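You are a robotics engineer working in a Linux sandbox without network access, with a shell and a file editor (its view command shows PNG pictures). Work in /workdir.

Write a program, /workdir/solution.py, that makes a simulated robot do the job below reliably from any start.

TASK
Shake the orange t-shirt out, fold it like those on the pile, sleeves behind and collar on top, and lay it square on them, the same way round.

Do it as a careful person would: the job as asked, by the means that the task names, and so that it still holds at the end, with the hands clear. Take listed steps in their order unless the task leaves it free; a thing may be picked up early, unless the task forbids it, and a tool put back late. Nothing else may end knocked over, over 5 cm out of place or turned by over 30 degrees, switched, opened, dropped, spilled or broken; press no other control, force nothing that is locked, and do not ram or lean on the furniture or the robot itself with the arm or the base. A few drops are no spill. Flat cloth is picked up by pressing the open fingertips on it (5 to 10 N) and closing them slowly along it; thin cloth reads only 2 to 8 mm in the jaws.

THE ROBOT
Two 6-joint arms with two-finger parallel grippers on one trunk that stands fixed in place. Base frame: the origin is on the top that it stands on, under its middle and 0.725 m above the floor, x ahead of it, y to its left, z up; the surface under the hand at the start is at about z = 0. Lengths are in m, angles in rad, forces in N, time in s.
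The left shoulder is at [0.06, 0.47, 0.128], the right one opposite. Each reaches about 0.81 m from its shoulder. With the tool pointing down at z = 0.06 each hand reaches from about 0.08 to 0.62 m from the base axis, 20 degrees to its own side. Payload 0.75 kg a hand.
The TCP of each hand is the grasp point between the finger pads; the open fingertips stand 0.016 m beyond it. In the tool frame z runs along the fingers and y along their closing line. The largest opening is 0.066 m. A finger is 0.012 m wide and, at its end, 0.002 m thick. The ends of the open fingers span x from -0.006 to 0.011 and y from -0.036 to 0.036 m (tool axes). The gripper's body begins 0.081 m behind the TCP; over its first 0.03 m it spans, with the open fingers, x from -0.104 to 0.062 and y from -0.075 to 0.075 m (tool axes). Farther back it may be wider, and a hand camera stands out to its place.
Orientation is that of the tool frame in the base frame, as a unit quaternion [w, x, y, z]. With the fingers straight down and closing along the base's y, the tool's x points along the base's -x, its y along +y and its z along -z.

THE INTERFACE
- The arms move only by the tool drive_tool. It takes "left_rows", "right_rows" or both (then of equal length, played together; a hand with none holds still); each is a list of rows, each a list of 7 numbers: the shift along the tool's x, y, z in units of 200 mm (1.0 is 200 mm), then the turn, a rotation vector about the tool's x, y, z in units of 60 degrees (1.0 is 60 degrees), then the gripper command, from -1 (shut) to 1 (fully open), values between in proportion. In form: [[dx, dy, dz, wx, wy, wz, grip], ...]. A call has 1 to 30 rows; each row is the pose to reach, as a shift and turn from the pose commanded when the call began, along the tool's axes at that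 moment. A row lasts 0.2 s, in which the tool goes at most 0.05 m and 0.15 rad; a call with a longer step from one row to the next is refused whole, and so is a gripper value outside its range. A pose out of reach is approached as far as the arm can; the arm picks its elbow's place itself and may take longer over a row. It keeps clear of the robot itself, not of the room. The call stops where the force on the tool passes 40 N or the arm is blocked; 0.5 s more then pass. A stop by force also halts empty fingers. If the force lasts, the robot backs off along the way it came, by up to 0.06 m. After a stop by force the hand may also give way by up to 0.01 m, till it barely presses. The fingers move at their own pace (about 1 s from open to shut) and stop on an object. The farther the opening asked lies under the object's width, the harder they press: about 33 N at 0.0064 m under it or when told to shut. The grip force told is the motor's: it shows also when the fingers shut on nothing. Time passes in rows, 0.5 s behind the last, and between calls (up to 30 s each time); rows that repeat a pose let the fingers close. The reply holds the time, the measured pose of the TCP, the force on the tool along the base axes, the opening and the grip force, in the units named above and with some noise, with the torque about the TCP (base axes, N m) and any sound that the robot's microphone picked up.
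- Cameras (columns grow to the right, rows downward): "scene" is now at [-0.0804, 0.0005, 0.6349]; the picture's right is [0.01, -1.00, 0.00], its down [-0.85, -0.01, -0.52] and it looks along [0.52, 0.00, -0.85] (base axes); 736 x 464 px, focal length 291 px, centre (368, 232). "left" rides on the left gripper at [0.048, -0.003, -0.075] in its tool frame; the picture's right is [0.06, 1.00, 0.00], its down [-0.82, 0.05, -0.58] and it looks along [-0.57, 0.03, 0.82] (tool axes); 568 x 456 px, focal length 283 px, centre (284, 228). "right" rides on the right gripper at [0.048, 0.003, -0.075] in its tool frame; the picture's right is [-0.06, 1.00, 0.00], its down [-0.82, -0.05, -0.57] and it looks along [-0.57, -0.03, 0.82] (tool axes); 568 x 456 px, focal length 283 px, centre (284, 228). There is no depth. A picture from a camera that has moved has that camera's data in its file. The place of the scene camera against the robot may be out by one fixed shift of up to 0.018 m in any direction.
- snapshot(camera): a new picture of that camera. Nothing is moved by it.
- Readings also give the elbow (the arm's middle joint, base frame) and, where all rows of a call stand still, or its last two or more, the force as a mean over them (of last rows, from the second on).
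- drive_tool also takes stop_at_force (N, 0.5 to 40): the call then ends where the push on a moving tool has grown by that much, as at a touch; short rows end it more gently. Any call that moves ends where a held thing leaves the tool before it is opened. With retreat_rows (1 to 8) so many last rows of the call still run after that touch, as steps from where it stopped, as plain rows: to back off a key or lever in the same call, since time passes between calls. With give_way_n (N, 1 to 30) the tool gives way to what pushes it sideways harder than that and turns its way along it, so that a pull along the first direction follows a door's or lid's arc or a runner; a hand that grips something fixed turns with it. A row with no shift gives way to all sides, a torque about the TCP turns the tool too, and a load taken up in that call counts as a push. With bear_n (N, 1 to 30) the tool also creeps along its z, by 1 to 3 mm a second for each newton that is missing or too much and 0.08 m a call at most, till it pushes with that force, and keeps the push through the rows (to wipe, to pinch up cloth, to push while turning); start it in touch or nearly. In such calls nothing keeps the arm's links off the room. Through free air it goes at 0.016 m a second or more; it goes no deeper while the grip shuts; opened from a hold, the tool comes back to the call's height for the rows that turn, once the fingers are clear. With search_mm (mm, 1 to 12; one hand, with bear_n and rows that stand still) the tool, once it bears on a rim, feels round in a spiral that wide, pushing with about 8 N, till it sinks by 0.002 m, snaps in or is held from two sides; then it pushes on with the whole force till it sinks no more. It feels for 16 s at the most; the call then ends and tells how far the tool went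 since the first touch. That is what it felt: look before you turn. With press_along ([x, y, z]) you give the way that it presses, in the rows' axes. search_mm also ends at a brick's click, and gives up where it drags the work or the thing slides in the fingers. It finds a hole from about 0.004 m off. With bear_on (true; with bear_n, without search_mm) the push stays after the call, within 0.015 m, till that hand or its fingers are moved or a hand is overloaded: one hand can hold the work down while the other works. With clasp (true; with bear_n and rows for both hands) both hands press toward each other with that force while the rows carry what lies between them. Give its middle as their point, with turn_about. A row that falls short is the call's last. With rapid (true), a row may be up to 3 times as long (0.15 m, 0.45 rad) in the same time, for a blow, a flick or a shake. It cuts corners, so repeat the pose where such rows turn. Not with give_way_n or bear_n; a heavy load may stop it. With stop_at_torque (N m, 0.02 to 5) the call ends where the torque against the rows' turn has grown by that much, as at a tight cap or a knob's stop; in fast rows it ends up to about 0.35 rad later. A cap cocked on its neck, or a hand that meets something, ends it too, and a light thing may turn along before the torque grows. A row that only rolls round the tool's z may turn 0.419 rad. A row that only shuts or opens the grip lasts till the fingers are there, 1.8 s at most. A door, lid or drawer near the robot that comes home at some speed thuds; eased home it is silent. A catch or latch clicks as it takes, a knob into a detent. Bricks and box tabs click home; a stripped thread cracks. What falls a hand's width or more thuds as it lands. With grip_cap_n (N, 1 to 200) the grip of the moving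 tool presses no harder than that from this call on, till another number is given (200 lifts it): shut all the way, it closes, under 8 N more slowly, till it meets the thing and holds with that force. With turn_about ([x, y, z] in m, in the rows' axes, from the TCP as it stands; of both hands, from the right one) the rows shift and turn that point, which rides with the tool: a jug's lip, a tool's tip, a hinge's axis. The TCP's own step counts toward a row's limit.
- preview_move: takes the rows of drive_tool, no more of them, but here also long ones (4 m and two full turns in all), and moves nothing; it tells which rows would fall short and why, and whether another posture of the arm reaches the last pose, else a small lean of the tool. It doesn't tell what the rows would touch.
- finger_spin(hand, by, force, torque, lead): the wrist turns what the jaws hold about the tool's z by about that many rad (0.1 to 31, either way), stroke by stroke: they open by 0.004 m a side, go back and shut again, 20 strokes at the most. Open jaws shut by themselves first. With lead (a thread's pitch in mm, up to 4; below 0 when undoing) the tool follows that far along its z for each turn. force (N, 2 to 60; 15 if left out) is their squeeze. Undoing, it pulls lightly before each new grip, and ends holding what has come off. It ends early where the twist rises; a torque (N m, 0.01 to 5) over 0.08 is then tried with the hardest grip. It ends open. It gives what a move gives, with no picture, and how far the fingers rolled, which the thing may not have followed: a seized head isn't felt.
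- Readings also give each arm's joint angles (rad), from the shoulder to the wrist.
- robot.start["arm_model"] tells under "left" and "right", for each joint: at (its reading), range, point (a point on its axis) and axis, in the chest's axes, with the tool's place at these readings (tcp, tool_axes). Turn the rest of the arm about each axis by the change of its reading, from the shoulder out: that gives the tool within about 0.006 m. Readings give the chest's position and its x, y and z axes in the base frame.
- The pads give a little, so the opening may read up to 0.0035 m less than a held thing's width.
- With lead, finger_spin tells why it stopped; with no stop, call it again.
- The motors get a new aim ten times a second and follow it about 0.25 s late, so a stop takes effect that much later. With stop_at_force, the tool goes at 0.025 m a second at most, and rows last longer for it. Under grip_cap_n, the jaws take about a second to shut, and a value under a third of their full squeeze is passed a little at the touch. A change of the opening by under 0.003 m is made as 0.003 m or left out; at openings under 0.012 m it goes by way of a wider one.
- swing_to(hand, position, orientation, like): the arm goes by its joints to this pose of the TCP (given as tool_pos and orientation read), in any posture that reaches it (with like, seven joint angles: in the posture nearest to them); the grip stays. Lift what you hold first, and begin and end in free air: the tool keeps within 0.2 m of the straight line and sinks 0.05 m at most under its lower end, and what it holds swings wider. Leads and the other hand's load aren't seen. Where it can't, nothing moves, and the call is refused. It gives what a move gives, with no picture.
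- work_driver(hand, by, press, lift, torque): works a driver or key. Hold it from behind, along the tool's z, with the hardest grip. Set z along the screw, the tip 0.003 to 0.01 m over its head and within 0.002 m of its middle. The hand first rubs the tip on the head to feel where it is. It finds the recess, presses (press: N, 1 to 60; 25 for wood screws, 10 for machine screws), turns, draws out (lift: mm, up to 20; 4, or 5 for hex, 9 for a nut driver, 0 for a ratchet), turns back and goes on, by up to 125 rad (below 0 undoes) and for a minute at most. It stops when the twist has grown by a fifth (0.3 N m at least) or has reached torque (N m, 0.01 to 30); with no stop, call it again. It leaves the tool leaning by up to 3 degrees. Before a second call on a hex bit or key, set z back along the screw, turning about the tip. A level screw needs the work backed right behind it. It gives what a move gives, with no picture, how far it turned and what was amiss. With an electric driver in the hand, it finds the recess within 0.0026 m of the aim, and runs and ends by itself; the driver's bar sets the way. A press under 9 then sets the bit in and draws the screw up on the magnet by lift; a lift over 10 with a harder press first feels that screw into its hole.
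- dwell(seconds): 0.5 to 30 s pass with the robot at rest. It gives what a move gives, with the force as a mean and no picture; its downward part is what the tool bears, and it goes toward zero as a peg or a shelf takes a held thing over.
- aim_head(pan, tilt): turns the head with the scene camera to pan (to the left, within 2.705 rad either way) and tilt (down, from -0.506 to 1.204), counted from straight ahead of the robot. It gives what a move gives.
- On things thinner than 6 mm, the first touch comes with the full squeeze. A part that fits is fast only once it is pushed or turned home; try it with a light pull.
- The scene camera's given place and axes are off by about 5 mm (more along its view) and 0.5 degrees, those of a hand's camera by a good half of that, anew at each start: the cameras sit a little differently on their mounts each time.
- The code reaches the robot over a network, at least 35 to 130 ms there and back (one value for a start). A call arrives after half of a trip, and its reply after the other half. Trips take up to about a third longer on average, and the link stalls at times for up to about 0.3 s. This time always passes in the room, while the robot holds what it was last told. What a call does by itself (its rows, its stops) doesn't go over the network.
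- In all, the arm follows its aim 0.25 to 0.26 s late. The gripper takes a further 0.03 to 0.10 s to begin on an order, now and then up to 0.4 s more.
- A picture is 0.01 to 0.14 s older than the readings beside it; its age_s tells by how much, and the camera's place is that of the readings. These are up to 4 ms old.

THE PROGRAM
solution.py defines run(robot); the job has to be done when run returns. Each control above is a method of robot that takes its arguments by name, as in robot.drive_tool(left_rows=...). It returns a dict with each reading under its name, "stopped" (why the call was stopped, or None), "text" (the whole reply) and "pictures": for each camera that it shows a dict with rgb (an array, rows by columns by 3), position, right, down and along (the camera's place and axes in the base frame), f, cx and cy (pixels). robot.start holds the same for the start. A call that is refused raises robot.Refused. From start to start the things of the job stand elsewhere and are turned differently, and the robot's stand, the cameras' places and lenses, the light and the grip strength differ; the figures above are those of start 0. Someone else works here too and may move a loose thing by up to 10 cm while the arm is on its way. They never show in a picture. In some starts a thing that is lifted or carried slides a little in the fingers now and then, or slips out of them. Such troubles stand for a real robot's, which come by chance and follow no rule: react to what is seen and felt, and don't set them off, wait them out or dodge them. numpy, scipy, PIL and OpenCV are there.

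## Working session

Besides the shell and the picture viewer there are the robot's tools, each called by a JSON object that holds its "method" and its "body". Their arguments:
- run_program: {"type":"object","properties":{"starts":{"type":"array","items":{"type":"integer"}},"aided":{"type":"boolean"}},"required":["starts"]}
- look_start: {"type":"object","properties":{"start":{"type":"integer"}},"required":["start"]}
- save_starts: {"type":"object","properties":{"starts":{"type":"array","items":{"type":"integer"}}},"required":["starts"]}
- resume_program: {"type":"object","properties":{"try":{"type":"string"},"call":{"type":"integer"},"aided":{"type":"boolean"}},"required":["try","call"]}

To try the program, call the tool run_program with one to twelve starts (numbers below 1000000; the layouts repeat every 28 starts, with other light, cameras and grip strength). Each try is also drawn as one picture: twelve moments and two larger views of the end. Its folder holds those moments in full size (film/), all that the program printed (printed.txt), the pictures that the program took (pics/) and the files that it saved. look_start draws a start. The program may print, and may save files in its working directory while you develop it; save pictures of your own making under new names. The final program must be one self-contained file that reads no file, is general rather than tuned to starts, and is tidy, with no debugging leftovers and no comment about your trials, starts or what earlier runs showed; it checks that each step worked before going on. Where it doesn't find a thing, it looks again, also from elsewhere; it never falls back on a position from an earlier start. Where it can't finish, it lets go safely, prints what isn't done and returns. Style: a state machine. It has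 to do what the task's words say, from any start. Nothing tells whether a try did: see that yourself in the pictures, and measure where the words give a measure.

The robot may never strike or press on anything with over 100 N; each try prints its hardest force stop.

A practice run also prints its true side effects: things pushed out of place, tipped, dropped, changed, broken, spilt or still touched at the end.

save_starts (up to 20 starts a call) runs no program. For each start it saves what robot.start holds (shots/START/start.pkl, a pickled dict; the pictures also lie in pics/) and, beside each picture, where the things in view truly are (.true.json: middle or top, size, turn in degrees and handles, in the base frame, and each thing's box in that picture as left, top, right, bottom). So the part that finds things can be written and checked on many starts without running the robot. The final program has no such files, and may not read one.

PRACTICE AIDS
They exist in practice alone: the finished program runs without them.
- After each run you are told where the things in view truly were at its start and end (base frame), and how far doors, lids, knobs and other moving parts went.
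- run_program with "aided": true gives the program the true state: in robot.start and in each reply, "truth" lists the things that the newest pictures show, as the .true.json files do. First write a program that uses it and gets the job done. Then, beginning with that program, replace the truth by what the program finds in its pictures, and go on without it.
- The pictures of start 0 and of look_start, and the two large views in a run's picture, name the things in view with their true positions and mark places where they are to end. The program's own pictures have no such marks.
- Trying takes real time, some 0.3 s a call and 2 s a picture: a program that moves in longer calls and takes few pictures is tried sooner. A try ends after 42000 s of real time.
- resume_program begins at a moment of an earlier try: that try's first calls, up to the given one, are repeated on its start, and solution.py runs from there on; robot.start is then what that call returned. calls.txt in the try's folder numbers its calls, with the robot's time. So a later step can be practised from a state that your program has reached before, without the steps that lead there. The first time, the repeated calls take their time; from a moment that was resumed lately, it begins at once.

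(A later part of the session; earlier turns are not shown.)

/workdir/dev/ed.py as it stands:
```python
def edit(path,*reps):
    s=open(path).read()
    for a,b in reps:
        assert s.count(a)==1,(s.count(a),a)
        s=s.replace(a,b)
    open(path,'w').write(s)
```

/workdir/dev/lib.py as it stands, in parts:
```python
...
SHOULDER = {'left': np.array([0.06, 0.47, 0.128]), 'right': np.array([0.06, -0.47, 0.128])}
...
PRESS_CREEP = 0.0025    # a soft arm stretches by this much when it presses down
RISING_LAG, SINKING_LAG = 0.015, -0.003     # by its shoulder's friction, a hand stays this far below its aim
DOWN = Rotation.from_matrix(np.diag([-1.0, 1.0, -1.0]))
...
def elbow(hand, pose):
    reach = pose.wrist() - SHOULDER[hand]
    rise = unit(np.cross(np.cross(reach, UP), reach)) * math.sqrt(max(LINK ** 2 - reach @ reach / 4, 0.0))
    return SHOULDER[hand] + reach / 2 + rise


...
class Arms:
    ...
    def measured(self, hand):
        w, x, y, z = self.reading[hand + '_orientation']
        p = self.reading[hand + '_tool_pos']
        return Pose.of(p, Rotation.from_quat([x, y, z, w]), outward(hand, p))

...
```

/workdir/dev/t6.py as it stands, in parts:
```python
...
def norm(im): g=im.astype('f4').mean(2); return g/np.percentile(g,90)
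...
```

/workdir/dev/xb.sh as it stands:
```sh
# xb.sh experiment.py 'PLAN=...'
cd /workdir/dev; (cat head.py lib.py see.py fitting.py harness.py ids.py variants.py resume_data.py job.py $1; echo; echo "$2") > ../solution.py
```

```bash
cd /workdir/dev; sed -n 1,420p job.py
```

```text
# ---------------------------------------------------------------- the job

R = math.radians
SHOULDER_HOLD = 0.087   # the holds for the side fold lie this far from the shirt's middle
HEM_HOLD = 0.071
SLEEVE_SPAN = 0.445     # spans between the fingertips that leave the cloth just taut
DIAGONAL_SPAN = 0.384
HELD_LENGTH = 0.362
LAY_LINE = R(70)        # bearing of the line between the hands when the collar is laid out
STRIP = Frame(np.array([0.234, -0.004]), R(62))     # where the shirt is folded to a strip; s runs toward the hem
STRIP_WIDTH = 0.162     # less than the pile's, for the side folds open a little when they are let go and when they hang
STRIP_INSET = 0.041     # the holds at the strip's middle lie this far inside its edges
STRIP_STRETCH = 0.013   # and part by this much as they rise, which pulls the fold straight
STRIP_HEIGHTS = (0.004, 0.012)  # heights between which the cloth's outline lies
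PACKET_HEIGHTS = (0.046, 0.066)
NECK_PARALLAX = 0.004           # on the pile the collar stands a little higher and so seems to lie farther right
# How far the folded shirt's left, right, near and far edge and its neck move when it is let go.
SETTLING = (0.0015, 0.002, 0.0045, 0.009, 0.005)
ALIKE = (0.0, -math.pi)         # the twist that has both hands face the same way, so that they fit close together
PINCH_LEANS = (0.68, -0.03)     # how far the left and the right hand then lean toward the other
DRAPE_LEANS = (0.75, -0.05)
DRAPE_BOW = -0.2                # the lean of both along the pile as they lay the fold down
PARKED = {h: pose_for(h, [0.2, SIDE[h] * 0.4, 0.24]) for h in HANDS}
HEAD_AIMS = ((0.1, 1.08), (-0.4, 0.95), (0.7, 0.95))
BOTH_PLIES = 0.0031     # the jaws read this much or more on the front and the back of the shirt together
WITH_FLAP = 0.0048      # and this much with a side that is folded under them
FULL_HANG = 0.58        # from this height the shirt hangs clear of the table by any hold
TIP_TO_TIP = 0.545      # and it hangs this long when the hold is on a tip
MOST_REPEATS = 2
MOST_TROUBLES = 15
TOLERANCE = 0.025
FUSSY_TIME = 800        # so long a doubtful fold is reason enough to begin anew, though less and less so
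PATIENCE = 1200         # and so long any real trouble is


def far_tip(points, way, radius):
    """A spot just inside the cloth's farthest corner along a way."""
    if not len(points):
        raise Trouble('the shirt is not in view')
    tip = points[np.argmax(points @ way)]
    return points[np.linalg.norm(points - tip, axis=1) < radius].mean(0)


def abreast(frame, span, s, z, inward, lean=0.0):
    """Both hands side by side across a frame, their jaws closing along it."""
    return stretched(frame.xy(0, s), frame.yaw + math.pi / 2, span, z, inward, lean * direction(frame.yaw), ALIKE)


def corrected(poses, errors):
    return {h: q.moved(-at(errors[h], 0.0)) for h, q in poses.items()}


def find_shoulder(shape):
    """The shirt's frame by its near shoulder and cuff, or by its collar if that lies flat too; None if neither does."""
    sleeve = shape.match([SHOULDER_LINE, CUFF_LINE], LAY_LINE + R(142), R(27), near=(0.15, 0.05), within=0.08)
    collar = shape.match([NECK_LINE, SHOULDER_LINE], sleeve.frame.yaw, R(8), near=sleeve.frame.xy(0.051, -0.023), within=0.025)
    log('YOKE', sleeve.quality, collar.quality, math.degrees(sleeve.frame.yaw), sleeve.frame.local(collar.frame.origin))  #dev
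    if collar.quality > 0.94 and abs(collar.frame.yaw - sleeve.frame.yaw) < R(9):
        return collar.frame
    return sleeve.frame if sleeve.quality > 0.87 and sleeve.frame.yaw < LAY_LINE + R(168) else None


def neck_offset(shape, frame, s):
    """How far to the right of a frame's middle line the neck lies, at the end that is near s."""
    neck = shape.match([NECK_LINE], frame.yaw + math.pi, R(15), near=frame.xy(0, s), within=0.05)
    return frame.local(neck.frame.origin)[0]


def expect(holds, otherwise):
    if not holds:
        raise Trouble(otherwise)


class Job:
    """The state machine: each state does one step, checks it and returns the next state."""

    def __init__(self, robot):
        self.robot = robot
        self.arms = Arms(robot)
        self.mounts = {h: mount_error(robot.start['pictures'][h], self.arms.measured(h)) for h in HANDS}
        self.camera_shift = None
        self.pile = None
        self.holder = None          # the hand that the shirt is to hang from
        self.hang_height = None
        self.turn_heights = None    # of the hem and the shoulder where the side fold turns back
        self.strip = None
        self.strip_neat = False
        self.strip_view = None
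        self.pile_errors = None     # how far from its reading each hand truly is on its way over the pile
        self.span = None            # between the holds on the strip
        self.aim = None             # the frame that the shirt is drawn along on the pile
        self.repeats = 0
        self.troubles = 0

    def step(self, state):
        """Runs one state and gives the next."""
        log('STATE', state.__name__)  #dev
        try:
            following = state()
        except (Trouble, self.robot.Refused) as trouble:
            print(f'{state.__name__}: {trouble}')
            log('TROUBLE', trouble); self.peek('trouble')  #dev
            self.troubles += 1
            if state == self.give_up:
                self.arms.set_jaws(0.04, *HANDS)
                return None
            following = self.recover if self.within(PATIENCE) else self.give_up
        self.repeats = self.repeats + 1 if following == state else 0
        return following

    def elapsed(self):
        return self.arms.reading['clock'] - self.robot.start['clock']

    def within(self, seconds):
        return self.elapsed() < seconds and self.troubles < MOST_TROUBLES

    def begin_from(self, hand, height=FULL_HANG):
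        """Begins to sort the shirt out from this hand's hold."""
        expect(self.within(PATIENCE), 'there is no time to begin anew')
        self.holder, self.hang_height = hand, height
        return self.find_tips

    def again(self, state, why):
        """The same step once more, with the holds as they are."""
        expect(self.repeats < MOST_REPEATS, why)
        print(f'{state.__name__}: {why}; once more')
        log('AGAIN', why)  #dev
        return state

    # ---- looking

    def look(self):
        picture = self.robot.snapshot(camera='scene')['pictures']['scene']
        if self.camera_shift is None:
            self.camera_shift = camera_error(picture)
            log('CAM', self.camera_shift)  #dev
        return View(dict(picture, position=picture['position'] + self.camera_shift))

    def aim_head(self, pan, tilt):
        self.robot.aim_head(pan=pan, tilt=tilt)

    def search(self, find, what):
        """Looks for a thing; where it does not show, again with the hands out of the way and to either side."""
        found = find(self.look())
        if found is None:
            self.arms.move(speed=0.4, **PARKED)
            for aim in HEAD_AIMS:
                if found is None:
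                    self.aim_head(*aim)
                    found = find(self.look())
            self.aim_head(*HEAD_AIMS[0])
        expect(found is not None, f'{what} is not to be seen within reach')
        return found

    def pile_gap(self, xy):
        beyond = abs(self.pile.frame.local(xy)) - (self.pile.width / 2, self.pile.length / 2)
        return np.linalg.norm(np.maximum(beyond, 0), axis=-1)

    def find_middle(self, view):
        """A spot well inside the cloth and near its middle, off the pile if there is one."""
        shape = shirt_shape(view, [0.04])
        points = shape.points[shape.depth(shape.points) > 0.025]
        points = points[(abs(np.linalg.norm(points, axis=1) - 0.35) < 0.25) & (self.pile.frame.local(points)[:, 0] < 0.07)]
        if not len(points):
            return None
        on_pile = self.pile_gap(points) < 0.04
        return points[np.argmin(np.linalg.norm(points - shape.points.mean(0), axis=1) + on_pile)]

    def measure_packet(self, view, settling=0.0):
        """The shirt on the pile: its offset, its worst flaws of place and of shape, and how well its collar's end fills a box."""
        pile = self.pile
        shape = shirt_shape(view, PACKET_HEIGHTS)
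        expect(len(shape.points), 'the shirt is not in view')
        expect(view.shows_print(pile.frame, (-0.04, 0.08), 0.065), 'the front is not on top')
        astray = self.pile_gap(cell_to_xy(*np.nonzero(view.pile_mask()))) > 0.025
        expect(np.sum(astray) * MAP_STEP ** 2 < 0.001, 'the pile has been moved')
        box = np.percentile(pile.frame.local(shape.points), [0.1, 99.9], axis=0)
        edges = (box - np.outer((-0.5, 0.5), (pile.width, pile.length + 0.012))).T
        left, right, near, far, neck = np.append(edges, neck_offset(shape, pile.frame, -pile.length / 2) - NECK_PARALLAX) + settling
        middle = (left + right) / 2
        misplaced, misshapen = np.abs([left, right, near, far, 0.8 * neck]).max(), max(abs(right - left), abs(neck - middle))
        fill = np.sum(pile.frame.local(shape.points)[:, 1] < 0) * MAP_STEP ** 2 / (-box[0, 1] * (box[1, 0] - box[0, 0]))
        log('PACKET', np.array([left, right, near, far]), 'neck', neck, 'flaws', misplaced, misshapen, 'fill', fill, np.sum(astray))  #dev
        return Packet(np.array([(2 * middle + neck) / 3, (near + far) / 2]), misplaced, misshapen, fill)

    # ---- handling

    def sight(self, poses, shape, colour):
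        """Brings hands to these poses; gives each one's error by what its own camera shows of an outline."""
        self.arms.move(speed=0.2, **through(poses, poses))
        errors = {}
        for hand in poses:
            picture, pose = self.robot.snapshot(camera=hand)['pictures'][hand], self.arms.measured(hand)
            picture = dict(picture, position=picture['position'] + pose.rotation().apply(self.mounts[hand]))
            errors[hand] = hand_error(picture, pose.tips(), shape, colour)
        return errors

    def approach(self, poses, opening):
        """Takes the empty hands up from the table and on to these poses."""
        arms = self.arms
        arms.move(speed=0.45, opening=dict.fromkeys(poses, opening),
                  **{h: [arms.raised(h, 0.07 * (arms.pose[h].p[2] < 0.09)), q] for h, q in poses.items()})

    def grab(self, hand, xy):
        """Takes hold of cloth that lies heaped or in many layers."""
        arms = self.arms
        height = 0.058 if self.pile_gap(xy) > 0.02 else PILE_HEIGHT + 0.026
        arms.move(speed=0.55, opening={hand: 0.042}, **{**PARKED, hand: pose_for(hand, at(xy, height + 0.072))})
        arms.move(**{hand: pose_for(hand, at(xy, height))})
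        arms.set_jaws(0.0, hand)

    def pinch_at(self, poses, force=6.0):
        expect(all(self.pile_gap(q.p) > 0.022 for q in poses.values()), 'the spot to pinch is too near the pile')
        self.arms.move(speed=0.2, **poses)
        self.arms.pinch(list(poses), force)
        for hand, pose in poses.items(): log('PINCH', hand, pose.p, self.arms.measured(hand).p, self.arms.width(hand))  #dev

    def take(self, hand, xy, heading=None, shape=None):
        """Pinches the cloth up at a spot, exactly if its shape is given, and makes sure that the hand holds it."""
        arms, pose = self.arms, pose_for(hand, at(xy, TIP + 0.009), heading, level=True)
        self.approach({hand: pose.moved(0.06 * UP)}, 0.04)
        if shape:
            above = pose.moved(at(-0.01 * direction(pose.heading), 0.035))
            pose = corrected({hand: pose}, self.sight({hand: above}, shape, ORANGE))[hand]
        self.pinch_at({hand: pose})
        inward = 0.006 * direction(pose.heading) if shape else 0.01 * unit(arms.pose[OTHER[hand]].p - pose.p)
        for _ in range(2):
            if not arms.holds(hand) or (shape and arms.width(hand) < BOTH_PLIES):
                pose = pose.moved(at(inward, 0.0))
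                arms.move(speed=0.2, opening={hand: 0.048}, **{hand: [pose.moved(0.02 * UP)] * 5})
                self.pinch_at({hand: pose}, 8.0)
        self.expect_hold(hand)

    def expect_hold(self, *hands):
        for hand in hands:
            expect(self.arms.holds(hand), f'the {hand} hand holds nothing')

    def let_go(self, *hands, opening=0.04, shift=(0.0, 0.0), to=PARKED):
        arms = self.arms
        arms.move(speed=0.4, opening=dict.fromkeys(hands, opening), jaws_first=True,
                  **{h: [arms.raised(h, 0.012, shift), arms.raised(h, 0.1 * (arms.pose[h].p[2] < 0.2), shift), to[h]]
                     for h in hands})

    def shake_out(self, poses, times):
        """Lifts the shirt to these poses and shakes it."""
        rise = 0.11 * min(self.arms.pose[h].p[2] < 0.2 for h in poses)
        self.arms.move(speed=0.4, **through({h: self.arms.raised(h, rise) for h in poses}, poses))
        self.arms.shake(list(poses), -0.1 * UP, times)
        self.expect_hold(*poses)

    def over_pile(self, s, z, lean=0.0):
        return corrected(abreast(self.aim, self.span, s, z, DRAPE_LEANS, lean), self.pile_errors)

    # ---- states

    def survey(self):
        self.aim_head(*HEAD_AIMS[0])
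        self.pile = self.search(find_pile, 'the pile')
        log('PILE', self.pile.frame.origin, math.degrees(self.pile.frame.yaw))  #dev
        return self.pick_up

    def pick_up(self):
        """Takes the shirt by its middle, however it lies."""
        middle = self.search(self.find_middle, 'the shirt')
        hand = 'left' if middle[1] > 0.4 * middle[0] - 0.2 else 'right'
        if V.get('mirror', 0) > 0: V['mirror'] -= 1; hand = 'right'  #dev
        self.grab(hand, middle)
        if not self.arms.holds(hand):
            self.take(hand, middle)
        return self.begin_from(hand, 0.42)

    def find_tips(self):
        """Lets the shirt hang, lays it out in a line and takes its far end with the free hand."""
        arms = self.arms
        hand, height = self.holder, self.hang_height
        free, side = OTHER[hand], SIDE[hand]
        low = {h: arms.pose[h].p[2] < 0.15 for h in HANDS}
        aside = (0.0, -0.08 * side * (abs(arms.pose[free].p[1]) < 0.35))
        arms.move(speed=0.45, opening={free: 0.04}, jaws_first=True,
                  **{hand: [arms.raised(hand, 0.12 * low[hand]), pose_for(hand, [0.21, -side * 0.04, height])],
                     free: [arms.raised(free, 0.1 * low[free], aside), PARKED[free]]})
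        arms.shake([hand], -0.12 * UP, 2)
        length = self.look().hanging_length(arms.measured(hand).p)
        log('LENGTH', length)  #dev
        if length == 0:
            arms.set_jaws(0.04, hand)
        self.expect_hold(hand)
        end = [0.21, side * 0.27, np.clip(length - 0.22, 0.06, height - 0.245)]
        arms.move(speed=0.3, **{hand: [pose_for(hand, [0.21, -side * 0.06, min(height, length + 0.03)]),
                                       pose_for(hand, end, lean=(0.0, -0.35 * side * (end[2] < 0.2)))]})
        self.expect_hold(hand)
        self.take(free, far_tip(self.look().cloth_points(), [0, -side], 0.03))
        self.holder, self.hang_height = free, FULL_HANG
        return self.spread if length > TIP_TO_TIP or self.repeats > MOST_REPEATS else self.find_tips

    def spread(self):
        """Shakes the shirt out between its two tips and lays it down to see what they are."""
        self.arms.move(speed=0.4, **stretched([0.3, 0.085], R(90), 0.44, 0.39, 0.6))
        self.arms.shake(HANDS, -0.12 * UP, 2)
        self.peek('hang2')  #dev
        self.expect_hold(*HANDS)
        self.arms.move(speed=0.3, **through(stretched([0.42, 0.125], R(95), 0.434, 0.327, 0.6),
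                                            stretched([0.16, 0.085], R(91), 0.41, 0.115, 0.4),
                                            stretched([0.145, 0.085], R(89), 0.42, 0.025, 0.3)))
        self.expect_hold(*HANDS)
        shape = shirt_shape(self.look())
        breadth = np.sum(abs(shape.points[:, 0] - 0.375) < 0.01) * MAP_STEP ** 2 / 0.02
        hem = shape.match([HEM_LINE], R(185), R(20), near=(0.36, 0.11), within=0.1)
        to_right = shape.match([SLEEVE_LINE], R(45), R(32), near=(0.32, 0.08), within=0.13)
        to_left = shape.match([np.array(SLEEVE_LINE)[::-1] * (-1, 1)], R(-45), R(32), near=(0.32, 0.14), within=0.13)
        log('SPREAD', breadth, hem.quality, to_left.quality, to_right.quality)  #dev
        if breadth > 0.3 or hem.quality > 0.87:
            return self.lay_by_sleeves
        return self.take_right_sleeve if to_right.quality > max(0.85, to_left.quality) else self.take_left_sleeve

    def take_left_sleeve(self):
        """The right hand has a sleeve and the left the hem: the left changes to the other sleeve."""
        self.let_go('left', opening=0.035)
        self.take('left', far_tip(self.look().cloth_points(), direction(R(28)), 0.045), R(-75))
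        return self.lay_by_sleeves

    def take_right_sleeve(self):
        """The left hand has a sleeve and the right the hem: the left draws the other sleeve clear of the pile for it."""
        self.let_go('right', opening=0.035)
        self.arms.move(speed=0.3, left=self.arms.raised('left', 0.2, (0.02, 0.02)))
        self.expect_hold('left')
        self.take('right', far_tip(self.look().cloth_points(), direction(R(-10)), 0.045), R(105))
        return self.lay_by_sleeves

    def lay_by_sleeves(self):
        """Shakes the shirt out by its sleeves and draws it toward the robot, so that the hem lies flat."""
        span = min(SLEEVE_SPAN, self.arms.span() + 0.04)

        def line(out, z, inward):
            return stretched((0.41, 0.17) + out * direction(R(10)), R(100), span, z, inward)

        self.shake_out(line(-0.05, 0.41, 0.6), 2)
        self.arms.move(speed=0.3, **through(line(0.02, 0.325, 0.5), line(-0.09, 0.285, 0.4), line(-0.26, 0.165, 0.1)))
        self.expect_hold(*HANDS)
        self.peek('hemheld')  #dev
        return self.take_hem

    def take_hem(self):
        """The left hand changes from its sleeve to the hem, on the line of the first side fold."""
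        self.arms.move(speed=0.45, opening={'left': 0.04}, jaws_first=True, left=pose_for('left', [0.14, 0.32, 0.28]))
        shape = shirt_shape(self.look())
        corner, quality = shape.match([CORNER_LINE], R(200), R(22), near=(0.31, 0.25), within=0.09)
        log('HEM', quality, math.degrees(corner.yaw), corner.xy(CORNER_LINE[1]))  #dev
        expect(quality > 0.8 and abs(corner.yaw - R(200)) < R(22), 'no corner of the hem lies flat')
        way = direction(corner.yaw)
        spot = shape.edge(corner.xy(HEM_HOLD, -0.35), -way) + 0.028 * way
        self.take('left', spot, corner.yaw - 2 * math.pi, shape)
        return self.lay_by_diagonal

    def lay_by_diagonal(self):
        """Shakes the shirt out by the hem and the far sleeve and draws it away, so that the collar lies flat."""
        span, twist = min(DIAGONAL_SPAN, self.arms.span()), (R(-45), R(75 + 45 * self.repeats))
        ground = Frame(np.zeros(2), LAY_LINE)

        def line(out, z, inward):
            return stretched(ground.xy(out, 0.09), LAY_LINE, span, z, inward, twist=twist)

        self.shake_out(stretched(ground.xy(0.24, 0.15), LAY_LINE, 0.61 * span, 0.42, (0.3, 0.7), twist=twist, rise=0.71 * span), 3)
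        self.shake_out(line(0.24, 0.44, 0.45), 2)
        self.peek('hangA')  #dev
        self.arms.move(speed=0.3, **line(0.085, 0.365, 0.45))
        self.arms.move(speed=0.24, **through(line(0.085, 0.325, 0.4), line(0.17, 0.275, 0.35),
                                             line(0.28, 0.19, 0.3), line(0.4, 0.09, 0.2)))
        self.expect_hold(*HANDS)
        if not find_shoulder(shirt_shape(self.look())) and not self.repeats:
            return self.again(self.lay_by_diagonal, 'the shoulder does not lie flat')
        return self.take_shoulder

    def take_shoulder(self):
        """The right hand changes from its sleeve to the shoulder, on the line of the first side fold."""
        self.let_go('right', to={'right': pose_for('right', [0.22, -0.28, 0.2], R(45))})
        view = self.look()
        shape = shirt_shape(view)
        yoke = find_shoulder(shape)
        expect(yoke, 'no shoulder lies flat')
        log('SHOULDER', 1.0, math.degrees(yoke.yaw), yoke.origin)  #dev
        if not view.shows_print(yoke, (-0.21, -0.06), 0.004):
            print('take_shoulder: the back is on top; the shirt is taken by its other sleeve')
            log('AGAIN back up')  #dev
            self.take('right', yoke.xy(0.205, -0.152))
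            return self.begin_from('right')
        way = direction(yoke.yaw)
        spot = shape.edge(yoke.xy(SHOULDER_HOLD, -0.12), way) - 0.027 * way
        self.take('right', spot, yoke.yaw - math.pi - R(3), shape)
        self.turn_heights = np.full(2, STRIP_WIDTH + 0.015)
        return self.fold_sides

    def fold_sides(self):
        """Held along one fold line, the shirt is laid there and back, which puts both sides and sleeves under it."""
        back = -STRIP.axes()[0]
        turn, rise = self.turn_heights.mean(), self.turn_heights[0] - self.turn_heights[1]

        def line(near, z, inward=(0.3, -0.2), lean=0.0, rise=0.0):
            leans = -lean * np.outer((0.35, 0.25), back)
            return stretched(STRIP.origin + near * back, STRIP.yaw, HELD_LENGTH, z, inward, leans, rise=rise)

        self.shake_out(stretched(STRIP.origin + 0.045, STRIP.yaw, HELD_LENGTH, 0.44, 0.45), 3)
        self.arms.move(speed=0.3, **line(0.075, 0.365, (0.4, 0.0)))
        self.arms.move(speed=0.2, **through(line(0.075, 0.335, (0.4, 0.0)), line(0.02, 0.3),
                                            line(-0.06, turn + 0.05, rise=0.6 * rise), line(-0.135, turn, rise=rise)))
        self.arms.move(speed=0.2, **through(line(-0.07, turn - 0.03, lean=0.4), line(-0.02, 0.087, (0.1, 0.05), 0.9),
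                                            line(0.027, 0.04, (0.1, 0.3), 1.0), line(0.082, 0.019, (0.1, 0.3), 1.0)))
        self.expect_hold(*HANDS)
        view = self.look()
        widths = shirt_shape(view, STRIP_HEIGHTS).band(Frame(STRIP.xy(0, 0.02), STRIP.yaw), 0.09).widths
        excess = np.polyval(np.polyfit(np.linspace(-0.07, 0.11, len(widths)), widths, 1), (0.15, -0.15)) - STRIP_WIDTH
        creases = max(view.creases(STRIP, *part, 0.012) for part in (((-0.02, 0.08), (-0.17, 0.0)), ((0.0, 0.1), (-0.2, -0.12))))
        log('HELD', widths, excess, 1e4 * creases, self.turn_heights)  #dev
        if self.repeats < MOST_REPEATS and (creases > 2.5e-4 or any(abs(excess) > (0.012, 0.008))):
            self.turn_heights -= np.clip(0.7 * excess, -0.012, 0.012)
            return self.again(self.fold_sides, 'the sides are not folded evenly')
        expect((creases < 4e-4 and all(abs(excess) < 0.02)) or not self.within(PATIENCE), 'the sides do not fold evenly')
        self.let_go(*HANDS, opening=0.024, shift=0.018 * back)
```

```bash
cd /workdir/dev; sed -n 420,560p job.py; cat x5.py
```

```text
        self.let_go(*HANDS, opening=0.024, shift=0.018 * back)
        return self.check_strip

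    def check_strip(self):
        """With the hands clear, judges the side folds."""
        view = self.strip_view = self.look()
        shape = shirt_shape(view, STRIP_HEIGHTS)
        strip = self.strip = shape.band(STRIP, 0.15)
        neck = neck_offset(shape, strip.frame, -strip.length / 2)
        creases = view.creases(strip.frame, (-0.08, 0.08), (-0.17, 0.18), 0.012)
        log('STRIP', strip.frame.origin, math.degrees(strip.frame.yaw), *strip[1:], 'neck', neck, 'creases', 1e4 * creases)  #dev
        expect(0.405 < strip.length < 0.45 and strip.ragged < 0.025 and min(strip.widths) > 0.14, 'the sides are not folded in')
        self.strip_neat = np.percentile(strip.widths, 75) < 0.182 and strip.ragged < 0.019 and abs(neck) < 0.017 and creases < 3.5e-4
        self.span = np.clip(np.median(strip.widths) - 2 * STRIP_INSET, 0.08, 0.11)
        return self.gauge

    def gauge(self):
        """Sees where the pile stands now, and sights it from where the hands are to let go."""
        def pile_and_shape(view):
            pile = find_pile(view)
            return pile and (pile, Silhouette(view.pile_mask(), PILE_OUTLINE))

        self.pile, shape = pile_and_shape(self.strip_view) or self.search(pile_and_shape, 'the pile')
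        self.aim = Frame(self.pile.frame.xy(0, -0.009), self.pile.frame.yaw + R(2))
        self.approach(abreast(self.aim, 0.1, -0.04, 0.17, DRAPE_LEANS), 0.056)
        errors = self.sight(abreast(self.aim, 0.1, 0.1, 0.1, DRAPE_LEANS, DRAPE_BOW), shape, TEAL)
        log('GAUGE', *(1e3 * self.aim.axes() @ e for e in errors.values()))  #dev
        across, along = self.aim.axes()     # only the right hand looks down steeply enough to tell its place across the pile
        self.pile_errors = {h: (errors['right'] @ across) * across + (errors[h] @ along) * along for h in HANDS}
        return self.take_strip

    def take_strip(self):
        """Pinches the strip square across its middle, through both of the sides that lie under it."""
        spot = Frame(self.strip.frame.xy(0, 0.003), self.strip.frame.yaw)
        self.approach(abreast(spot, 0.1, 0.0, 0.13, PINCH_LEANS), 0.056)
        printed = Silhouette(self.strip_view.cloth_mask([0.01]), 0.01)
        errors = self.sight(abreast(spot, 0.1, 0.0, 0.09, PINCH_LEANS), printed, ORANGE)
        log('ERRORS', *(1e3 * spot.axes() @ e[:2] for e in errors.values()))  #dev

        def holds(z):
            return corrected(abreast(spot, self.span, 0.0, z, PINCH_LEANS), errors)

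        self.arms.move(speed=0.3, **holds(0.07))
        self.pinch_at(holds(0.012))
        for _ in range(2):
            missed = [h for h in HANDS if self.arms.width(h) < WITH_FLAP]
            if missed:
                log('THIN', missed)  #dev
                self.arms.move(speed=0.2, opening=dict.fromkeys(HANDS, 0.056), jaws_first=True, **holds(0.04))
                spot = Frame(spot.xy(-0.005 * sum(SIDE[h] for h in missed), 0), spot.yaw)
                self.span += 0.01 * len(missed)
                self.arms.move(speed=0.2, **holds(0.05))
                self.pinch_at(holds(0.012), 7.0)
        self.expect_hold(*HANDS)
        log('HOLDS', *(1e3 * spot.local(self.arms.measured(h).tips()[:2] + errors[h]) for h in HANDS))  #dev
        self.span += STRIP_STRETCH
        self.arms.move(speed=0.24, **holds(0.29))
        self.expect_hold(*HANDS)
        self.peek('hangP')  #dev
        expect(self.strip_neat or not self.within(FUSSY_TIME), 'the sides are not folded neatly')
        return self.drape

    def drape(self):
        """Draws the two hanging halves over the pile, from its near end to its far one, the collar's half on top."""
        arms, pile = self.arms, self.pile
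        across = at(self.aim.axes()[0], 0.0)
        arms.move(speed=0.2, **self.over_pile(-0.145, 0.29))
        for s, z, part in ((-0.135, 0.252, 0.0), (-0.065, 0.185, 0.25), (0.02, 0.112, 0.65), (0.088, 0.058, 1.0)):
            arms.follow(0.16, across, **self.over_pile(s, z, part * DRAPE_BOW))
            log('AT', *(np.append(self.aim.local(arms.measured(h).tips()[:2] + self.pile_errors[h]), arms.measured(h).tips()[2]) for h in HANDS), self.span)  #dev
            if z > 0.25 and not self.repeats: self.peek('ready')  #dev
        self.expect_hold(*HANDS)
        packet = self.measure_packet(self.look(), SETTLING)
        most_flaw, least_fill = (np.interp(self.elapsed(), (0, FUSSY_TIME), ends) for ends in ((0.0145, 0.024), (0.885, 0.84)))
        if packet.misplaced > most_flaw > packet.misshapen and not self.repeats:
            arms.move(speed=0.2, **through(self.over_pile(0.05, 0.115, 0.7 * DRAPE_BOW),
                                           self.over_pile(-0.02, 0.2, 0.3 * DRAPE_BOW), self.over_pile(-0.1, 0.275)))
            self.aim = Frame(self.aim.xy(np.clip(packet.offset * (-0.75, -0.6), -0.015, 0.015)), self.aim.yaw)
            return self.again(self.drape, 'the shirt does not lie square on the pile')
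        if V.get('reject', 0) > 0: V['reject'] -= 1; raise Trouble('forced')  #dev
        neat = max(packet.misplaced, packet.misshapen) < most_flaw and packet.fill > least_fill
        expect(neat or not self.within(PATIENCE), 'the shirt does not lie neatly on the pile')
        self.let_go(*HANDS, opening=0.03, shift=0.025 * direction(pile.frame.yaw))
        return self.inspect

    def inspect(self):
        """With the hands clear, compares the shirt with the pile under it."""
        view = self.look()
        packet = self.measure_packet(view)
        creases = view.creases(self.pile.frame, (-0.085, 0.085), (-0.06, 0.1), 0.062)
        log('CREASE', 1e4 * creases)  #dev
        if V.get('back', 0) > 0: V['back'] -= 1; creases = 1  #dev
        if max(packet.misplaced, packet.misshapen) < TOLERANCE and packet.fill > 0.83 and creases < 8e-4:
            print('The shirt is shaken out, folded and laid on the pile.')
            return None
        expect(self.within(PATIENCE), 'the shirt does not lie smooth and square on the pile')
        print('inspect: the shirt does not lie smooth and square on the pile; it is taken off again')
        log('AGAIN take back')  #dev
        self.grab('left', self.pile.frame.xy(-0.05, 0.07))
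        return self.recover

    def recover(self):
        """Goes on from whatever hold is left; failing that, lets go with both hands and picks the shirt up anew."""
        if self.pile is None:
            return self.survey
        holding = [h for h in HANDS if self.arms.holds(h) and not self.repeats][:1]
        self.let_go(*(h for h in HANDS if h not in holding))
        return self.begin_from(holding[0]) if holding else self.pick_up

    def give_up(self):
        """Lays down what is still held and takes the hands away."""
        print('Not done: the shirt does not lie neatly folded on the pile.')
        for hand in HANDS:
            if self.arms.holds(hand) and not self.arms.holds(OTHER[hand]):
                self.arms.move(speed=0.3, **{OTHER[hand]: PARKED[OTHER[hand]],
                                             hand: [self.arms.raised(hand, 0.1), pose_for(hand, [0.22, SIDE[hand] * 0.05, 0.3]),
                                                    pose_for(hand, [0.22, SIDE[hand] * 0.12, 0.06])]})
            self.let_go(hand)
        return None

    def peek(self, tag): log('TAG', tag); self.robot.snapshot(camera='scene')  #dev


def run(robot):
    robot = dev_start(robot)  #dev
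    job = Job(robot)
    robot.arms = job.arms  #dev
    state = job.survey
    while state:
        state = job.step(state)


def run(robot):
    robot = dev_start(robot)
    job = self = Job(robot); robot.arms = arms = job.arms
    self.survey()
    arms.move(speed=0.55, **PARKED)
    self.aim = Frame(self.pile.frame.xy(0, -0.009), self.pile.frame.yaw + R(2)); self.span = 0.095
    self.pile_errors = dict.fromkeys(HANDS, np.zeros(2)); across = at(self.aim.axes()[0], 0.0)
    def show(s, z):
        T = [np.append(self.aim.local(arms.measured(h).tips()[:2]), arms.measured(h).tips()[2]) - (-SIDE[h] * self.span / 2, s, z) for h in HANDS]
        print('  %.3f %.3f' % (s, z), *[(1e3 * t).round().astype(int).tolist() for t in T], 'R-L', (1e3 * (T[1] - T[0])).round().astype(int).tolist(), 'lag', [round(1e3 * (arms.pose[h].p - arms.measured(h).p)[2]) for h in HANDS])
    for name, (top, path) in PLAN.items():
        self.approach(abreast(STRIP, 0.095, 0.0, 0.2, PINCH_LEANS), 0.01)
        arms.move(speed=0.24, **abreast(STRIP, 0.095, 0.0, 0.29, PINCH_LEANS))
        for k in range(2):
            print(name, k)
            arms.move(speed=0.2, **self.over_pile(*top)); show(*top)
            for s, z, part in path:
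                arms.follow(0.16, across, **self.over_pile(s, z, part * DRAPE_BOW)); show(s, z)
            arms.move(speed=0.2, **through(self.over_pile(0.05, 0.115, 0.7 * DRAPE_BOW),
                                           self.over_pile(-0.02, 0.2, 0.3 * DRAPE_BOW), self.over_pile(-0.1, 0.275)))
```

```bash
cd /workdir/dev; cat see.py fitting.py; cat harness.py | head -80; cat judge.py
```

```text
class Frame(namedtuple('Frame', 'origin yaw')):
    """Axes on the table: s runs along yaw, t to the right of it."""

    def axes(self):
        return np.array([direction(self.yaw - math.pi / 2), direction(self.yaw)])

    def xy(self, *ts):
        return self.origin + np.asarray(ts[0] if len(ts) == 1 else ts, float) @ self.axes()

    def local(self, xy):
        return (np.asarray(xy)[..., :2] - self.origin) @ self.axes().T


def along_lines(lines, step):
    """Points and left-hand normals along polygonal lines."""
    points, normals = [], []
    for corners in map(np.array, lines):
        for a, b in zip(corners, corners[1:]):
            n = max(1, round(np.linalg.norm(b - a) / step))
            points += [a + (b - a) * (i + 0.5) / n for i in range(n)]
            normals += [unit([a[1] - b[1], b[0] - a[0]])] * n
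    return np.array(points), np.array(normals)


def mirrored(line):
    return [line, np.array(line)[::-1] * [1, -1]]


# Outlines of the robot's own dark parts: on the table, and in the plane of the open fingertips.
STAND_EDGES = [*mirrored([(0.168, 0.48), (0.168, 0.441), (0.103, 0.376), (0.016, 0.376), (-0.028, 0.422)]),
               [np.array([0.004, 0.0]) + 0.0545 * direction(a) for a in np.radians(np.arange(130, -131, -10))]]
FINGER_EDGES = mirrored([(0.004, 0.05), (0.0088, 0.033), (-0.001, 0.033), (-0.024, 0.0442)])


def camera_error(picture, edges=STAND_EDGES, grain=0.003):
    """The shift of a camera that puts these edges of the robot where they belong."""
    points, normals = along_lines(edges, 2.7 * grain)
    shade = np.log(cv2.GaussianBlur(picture['rgb'].astype(np.float32).mean(2), (0, 0), 0.6) + 10)
    best = np.zeros(3)
    for steps in (grain * np.arange(-9, 10), grain / 3 * np.arange(-4, 5)):
        shifts = best + np.stack(np.meshgrid(steps, steps, steps), -1).reshape(-1, 3)
        outer, inner = (sample(shade, picture, np.pad(points + k * normals, ((0, 0), (0, 1))) - shifts[:, None])
                        for k in (grain, -grain))
        score = np.tanh((outer - inner) / 0.6).mean(1) - 40 * shifts[:, 2] ** 2
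        best = shifts[np.argmax(score)]
    return best


def mount_error(picture, pose):
    """The shift of a hand's camera along the tool's axes, from a picture of its fully open fingers."""
    back = pose.rotation().inv()
    axes = {axis: back.apply(picture[axis]) for axis in ('right', 'down', 'along')}
    return camera_error(dict(picture, position=back.apply(picture['position'] - pose.tips()), **axes), FINGER_EDGES, 0.0008)


PILE_SIZE = (0.192, 0.218)
Pile = namedtuple('Pile', 'frame width length')


def find_pile(view):
    """The top shirt of the pile, its frame pointing away from the collar; None if it is not seen whole."""
    for contour in cv2.findContours(view.pile_mask(), cv2.RETR_EXTERNAL, cv2.CHAIN_APPROX_NONE)[0]:
        if not 0.03 < cv2.contourArea(contour) * MAP_STEP ** 2 < 0.06:
            continue
        edge = cell_to_xy(contour[:, 0, 1], contour[:, 0, 0])

        def box(yaw):
            return np.percentile(Frame(np.zeros(2), yaw).local(edge), [5, 95], axis=0)

        yaw = min(np.radians(np.arange(0, 90, 0.5)), key=lambda a: np.prod(np.diff(box(a), axis=0)))
        if np.diff(np.diff(box(yaw), axis=0)[0]) < 0:
            yaw += math.pi / 2
        low, high = box(yaw)
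        if np.abs(high - low - PILE_SIZE).max() > 0.02:
            continue
        frame = Frame(Frame(np.zeros(2), yaw).xy((low + high) / 2), yaw)
        t, s = frame.local(edge).T
        middle, sides = abs(t) < 0.02, [(abs(s) < 0.065) & (k * t > 0) for k in (-1, 1)]
        if s[middle & (s > 0)].mean() < -s[middle & (s < 0)].mean():
            yaw += math.pi
        yaw -= np.mean([np.polyfit(s[side], t[side], 1)[0] for side in sides])
        return Pile(Frame(frame.origin, wrap(yaw)), *(high - low))
    return None


# Stretches of the flat shirt's outline, as (t, s): t across it, s toward the collar, which ends at s = 0.
NECK_LINE = [(-0.066, -0.012), (-0.053, 0.0), (-0.03, -0.01), (0.0, -0.0135), (0.03, -0.01), (0.053, 0.0), (0.066, -0.012)]
SHOULDER_LINE = [(0.066, -0.014), (0.147, -0.057), (0.165, -0.071)]
CUFF_LINE = [(0.228, -0.156), (0.203, -0.188)]
SLEEVE_LINE = [(0.066, -0.014), (0.147, -0.057), (0.25, -0.128), (0.21, -0.18)]
CORNER_LINE = [(0.155, -0.32), (0.153, -0.424), (-0.02, -0.424)]
HEM_LINE = [(0.154, -0.35), (0.153, -0.424), (-0.153, -0.424), (-0.154, -0.35)]
ORANGE, TEAL = 0.15, -0.07  # the least excess of red over green in the shirt, and the most in the pile's top one

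Match = namedtuple('Match', 'frame quality')
Band = namedtuple('Band', 'frame widths length ragged')
Packet = namedtuple('Packet', 'offset misplaced misshapen fill')


class Silhouette:
    """A garment's shape from above: its cells on the map, and the height of its outline."""

    def __init__(self, mask, height):
        self.mask, self.height = mask.astype(np.uint8), height
        inner, outer = (cv2.distanceTransform(m, cv2.DIST_L2, 5) for m in (self.mask, 1 - self.mask))
        self.field = cv2.GaussianBlur(np.where(self.mask, inner - 0.5, 0.5 - outer) * MAP_STEP, (0, 0), 0.8)
        self.points = cell_to_xy(*np.nonzero(self.mask))

    def depth(self, xy):
        """How far inside the cloth these points lie; negative outside."""
        cells = (np.asarray(xy, float) - (MAP_X[0], MAP_Y[0])) / MAP_STEP
        return map_coordinates(self.field, cells.reshape(-1, 2).T, order=1, mode='nearest').reshape(cells.shape[:-1])

    def edge(self, start, way):
        """The last point of cloth on a ray."""
        ray = np.asarray(start) + np.arange(0, 0.5, 0.001)[:, None] * unit(way)
        inside = np.nonzero(self.depth(ray) > 0)[0]
        if not len(inside):
            raise Trouble('the cloth is not where its outline says')
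        return ray[inside[-1]]

    def band(self, guess, half):
        """The cloth as a straight band, measured from half before to half behind the origin of a rough frame."""
        stations = np.linspace(-half, half, 9)
        sides = np.array([[guess.local(self.edge(guess.xy(0, s), k * guess.axes()[0]))[0] for k in (-1, 1)]
                          for s in stations])
        slope, offset = np.polyfit(stations, sides.mean(1), 1)
        frame = Frame(guess.xy(offset, 0), guess.yaw - slope)
        widths = np.diff(sides)[:, 0]
        t, s = frame.local(self.points).T
        low, high = np.percentile(s, [0.3, 99.7])
        return Band(Frame(frame.xy(0, (low + high) / 2), frame.yaw), widths, high - low, abs(t).max() - np.median(widths) / 2)

    def match(self, lines, yaw, spread, near, within):
        """The best place for clockwise stretches of outline whose middle lies near a point."""
        points, normals = along_lines(lines, 0.006)
        middle = points.mean(0)
        coarse = cv2.GaussianBlur(self.mask.astype(np.float32), (0, 0), 1.5)[::2, ::2]
        cells = cell_to_xy(*(2 * np.indices(coarse.shape)))
        allowed = np.linalg.norm(cells - near, axis=-1) < within
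        size = int(np.linalg.norm(points - middle, axis=1).max() / (2 * MAP_STEP)) + 5
        best = (-1.0, None, None)
        for angle in yaw + np.linspace(-spread, spread, 2 * int(spread / 0.06) + 1):
            kernel = np.zeros((2 * size + 1, 2 * size + 1), np.float32)
            for offset in (-0.009, -0.004, 0.004, 0.009):
                spots = Frame(np.zeros(2), angle).xy(points - middle + offset * normals) / (2 * MAP_STEP)
                np.add.at(kernel, tuple(np.round(spots).astype(int).T + size), -np.sign(offset))
            score = cv2.filter2D(coarse, -1, kernel, borderType=cv2.BORDER_CONSTANT) * allowed
            k = np.unravel_index(np.argmax(score), score.shape)
            if score[k] > best[0]:
                best = (score[k], cells[k], angle)

        def misfit(q):
            return self.depth(Frame(q[:2], q[2]).xy(points - middle))

        q = least_squares(misfit, [*best[1], best[2]], loss='cauchy', f_scale=0.003, x_scale=[1, 1, 8],
                          diff_step=None, max_nfev=25).x
        frame = Frame(Frame(q[:2], q[2]).xy(-middle), q[2])
        inner, outer = (self.depth(frame.xy(points + k * normals)) for k in (-0.006, 0.006))
        return Match(frame, float(np.mean((inner > 0) & (outer < 0))))


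def shirt_shape(view, heights=(0.004,)):
    return Silhouette(binary_fill_holes(view.cloth_mask(heights)), np.mean(heights))


def outline_rays(picture, colour):
    """The directions in which a hand's camera sees the outline of a garment, except where a finger bounds it."""
    r, g, b = cv2.split(cv2.GaussianBlur(picture['rgb'].astype(np.float32), (0, 0), 1.2))
    red, blue, white = (r - g) / (r + g + b + 20), (b - g) / (r + g + b + 20) > 0.08, np.percentile(g, 97)
    cloth = (red / colour > 1) & ~blue & (np.maximum(r, g) > 0.25 * white)
    cloth = cv2.morphologyEx(cloth.astype(np.uint8), cv2.MORPH_OPEN, np.ones((5, 5)))
    beside = (((g > 0.5 * white) & (red / colour < 0.5)) | blue).astype(np.uint8)
    v, u = np.nonzero((cloth - cv2.erode(cloth, np.ones((3, 3)))) * cv2.dilate(beside, np.ones((9, 9))))
    return picture['along'] + (np.outer(u + 0.5 - picture['cx'], picture['right'])
                               + np.outer(v + 0.5 - picture['cy'], picture['down'])) / picture['f']


def hand_error(picture, tips, shape, colour):
    """How far the fingertips truly lie from where they are read, by a garment's outline in the hand's camera."""
    rays = outline_rays(picture, colour)

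    def hits(q):
        turn = Rotation.from_rotvec(q[3:])
        eye, ways = tips + q[:3] + turn.apply(picture['position'] - tips), turn.apply(rays)
        return eye[:2] + ways[:, :2] * (shape.height - eye[2]) / np.minimum(ways[:, 2:], -0.01)

    if len(rays) > 100:
        rays = rays[(np.linalg.norm(hits(np.zeros(6)) - tips[:2], axis=1) < 0.16) & (abs(shape.depth(hits(np.zeros(6)))) < 0.03)]
    if len(rays) < 100:
        return np.zeros(2)
    likely = np.array([0.012, 0.012, 0.006, 0.06, 0.06, 0.06])
    q = np.zeros(6)
    for blur in (0.008, 0.002):
        q = least_squares(lambda q: np.append(np.arcsinh(shape.depth(hits(q)) / blur) * math.sqrt(40 / len(rays)), q / likely),
                          q, x_scale=likely, max_nfev=30).x
    fitting = np.mean(abs(shape.depth(hits(q))) < 0.003)
    log('SIGHT', 1e3 * q[:3], np.degrees(q[3:]), len(rays), fitting)  #dev
    return q[:2] * (fitting > 0.5 and np.linalg.norm(q[:2]) < 0.04)

import pickle as _pk, time as _t
_LOG=open('log.txt','w'); V={}; CUR={'state':'','tag':None,'k':0}
def log(*a):
    if a[0]=='STATE': CUR.update(state=a[1],k=0)
    if a[0]=='TAG': CUR['tag']=a[1]; return
    print(*[np.round(x,3) if isinstance(x,(np.ndarray,float,np.floating)) else x for x in a],file=_LOG); _LOG.flush()
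class Spy:
    def __init__(s,robot):
        s.r=robot; s.start=robot.start; s.Refused=robot.Refused; s.n=0; s.rec=[]; s.truth=robot.start.get('truth'); s.arms=None; s.t0=_t.time()
    def shirt(s):
        T=[x for x in (s.truth or []) if 'orange' in x['name']]
        return T[0] if T else None
    def __getattr__(s,name):
        def f(**kw):
            if name=='snapshot':
                tag=CUR['tag']; CUR['tag']=None
                if not tag: tag=CUR['state']+(str(CUR['k']) if CUR['k'] else ''); CUR['k']+=1
                CUR['last']=tag; log('LOOK',tag)
            cmd={h:(q.p.copy(),q.rotation().as_quat()) for h,q in s.arms.pose.items()} if s.arms else None
            rep=getattr(s.r,name)(**kw); s.n+=1
            if rep.get('truth'): s.truth=rep['truth']
            s.rec.append((name,kw,cmd,{k:v for k,v in rep.items() if k not in('pictures','text')}))
            if name=='snapshot':
                _pk.dump(s.rec,open('rec.pkl','wb')); T=s.shirt()
                log(f'  #{s.n} snap',kw['camera'],*([T['own_corners'],T['neck'],T['lies_open']] if T else []))
            elif name=='drive_tool':
                hs=[h for h in HANDS if h+'_rows' in kw]
                log(f'  #{s.n} t={rep["clock"]} ({_t.time()-s.t0:.0f}s) n={len(kw[hs[0]+"_rows"])}',*[k for k in kw if 'rows' not in k and k!='press_along'],*[f'| {h[0]} {np.round(rep[h+"_tool_pos"],3).tolist()} F{rep[h+"_force"]} w{rep[h+"_width"]}' for h in hs],rep['stopped'] or '')
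            return rep
        return f
def dev_start(robot):
    V.clear(); V.update(variant(start_id(robot))); log('VARIANT',V); globals().update({k:v for k,v in V.items() if k.isupper()})
    spy=Spy(robot)
    if not all(h in robot.start.get('pictures',{}) for h in HANDS):
        spy.start=dict(robot.start,pictures={h:h for h in HANDS}); globals()['mount_error']=lambda h,q: np.array(globals().get('MOUNTS',{}).get(h,(0,0,0)))
    return spy
"""judge.py run : end pictures rectified in the pile's frame, with the program's own measures"""
import sys,glob,math,re,os,numpy as np,cv2
from util import loadpic
S={'log':lambda *a:None}; exec(''.join(open('/workdir/dev/'+f).read() for f in('lib.py','see.py','fitting.py','job.py')),S)
def rect(p,c,yaw,z,box,res):
    A=np.array([[math.sin(yaw),-math.cos(yaw)],[math.cos(yaw),math.sin(yaw)]])
    P=np.stack(np.meshgrid(np.arange(*box[0],res),np.arange(*box[1],res)[::-1]),-1)@A+c; P=np.dstack([P,np.full(P.shape[:2],z)])
    d=P-p['position']; zz=d@p['along']; u=p['cx']-.5+p['f']*(d@p['right'])/zz; v=p['cy']-.5+p['f']*(d@p['down'])/zz
    im=cv2.remap(cv2.cvtColor(p['rgb'],cv2.COLOR_RGB2BGR),u.astype('f4'),v.astype('f4'),cv2.INTER_CUBIC); return np.clip(im*(215/np.percentile(im,85)),0,255).astype('u1'),A
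def grid(ims,cols,out='/workdir/dev/o.png'):
    ims=list(ims)
    while len(ims)%cols: ims.append(ims[0]*0)
    cv2.imwrite(out,np.vstack([np.hstack(ims[i:i+cols]) for i in range(0,len(ims),cols)]))
def scenes(run,s):
    fs=sorted(glob.glob(f'/workdir/runs/{run}_start{s}/pics/*_scene.png'))
    shift=S['camera_error'](loadpic(fs[1]))
    def load(f):
        p=loadpic(f); p['position']=p['position']+shift; return p
    return fs,load
def starts(run): return sorted(int(d.split('start')[1]) for d in glob.glob(f'/workdir/runs/{run}_start*'))
if __name__=='__main__':
    run=sys.argv[1]; ims=[]
    for s in ([int(a) for a in sys.argv[2].split(',')] if len(sys.argv)>2 else starts(run)):
        fs,load=scenes(run,s)
        pile=None
        for f in [f for t,f in __import__('pickle').load(open(f'/workdir/runs/{run}_start{s}/tags.pkl','rb')) if t in('survey','check_strip')][::-1]:
            pile=S['find_pile'](S['View'](load(f)))
            if pile: break
        p=load(fs[-1]); v=S['View'](p)
        j=S['Job'].__new__(S['Job']); j.pile=pile
        try:
            k=j.measure_packet(v); cr=v.creases(pile.frame,(-0.085,0.085),(-0.06,0.1),0.062)
            sh=S['shirt_shape'](v,S['PACKET_HEIGHTS']); box=np.percentile(pile.frame.local(sh.points),[.1,99.9],axis=0)
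            print(s,'pile',pile.frame.origin.round(3),round(math.degrees(pile.frame.yaw),1),round(pile.width,3),round(pile.length,3),'box',(box.T*1000).round().astype(int).tolist(),'neck %.0f'%(1000*(S['neck_offset'](sh,pile.frame,-pile.length/2)-.004)),'flaws %.4f %.4f fill %.3f crease %.1f'%(k.misplaced,k.misshapen,k.fill,cr*1e4))
        except S['Trouble'] as e: print(s,'trouble',e)
        res=float(os.environ.get('RES',.001)); box=((-.16,.16),(-.16,.17))
        im,A=rect(p,pile.frame.origin,pile.frame.yaw,.056,box,res); q=lambda t,s_:(int((t-box[0][0])/res),int((box[1][1]-s_)/res))
        cv2.rectangle(im,q(-.0945,.1145),q(.0945,-.1145),(255,255,0),1); cv2.putText(im,f'{s}',(10,22),0,.6,(255,0,255),2)
        ims.append(im)
    grid(ims,int(os.environ.get('COLS',4)))
```

```bash
cd /workdir/dev; python3 - <<'E'
from ed import edit
edit('lib.py',("RISING_LAG, SINKING_LAG = 0.015, -0.003     # by its shoulder's friction, a hand stays this far below its aim","RISING_LAG, SINKING_LAG = 0.015, -0.003     # by its shoulder's friction, a far reaching hand stays this far below its aim"),
("""        for hand, pose in poses.items():
            rising = elbow(hand, pose)[2] > elbow(hand, self.measured(hand))[2]
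            lags[hand][2] = max(lags[hand][2], RISING_LAG) if rising else min(lags[hand][2], SINKING_LAG)
""","""        far = max(poses, key=lambda h: np.linalg.norm(poses[h].p - SHOULDER[h]))
        rising = elbow(far, poses[far])[2] > elbow(far, self.measured(far))[2]
        lags[far][2] = max(lags[far][2], RISING_LAG) if rising else min(lags[far][2], SINKING_LAG)
"""))
E
sh xb.sh x5.py 'PLAN=dict(mid=((-0.16,0.295),[(-0.15,0.275,0),(-0.135,0.252,0),(-0.1,0.219,.12),(-0.065,0.185,.25),(-0.022,0.148,.45),(0.02,0.112,.65),(0.054,0.085,.83),(0.088,0.06,1)]))'; python3 -m py_compile ../solution.py
```

```text
(no output)
```

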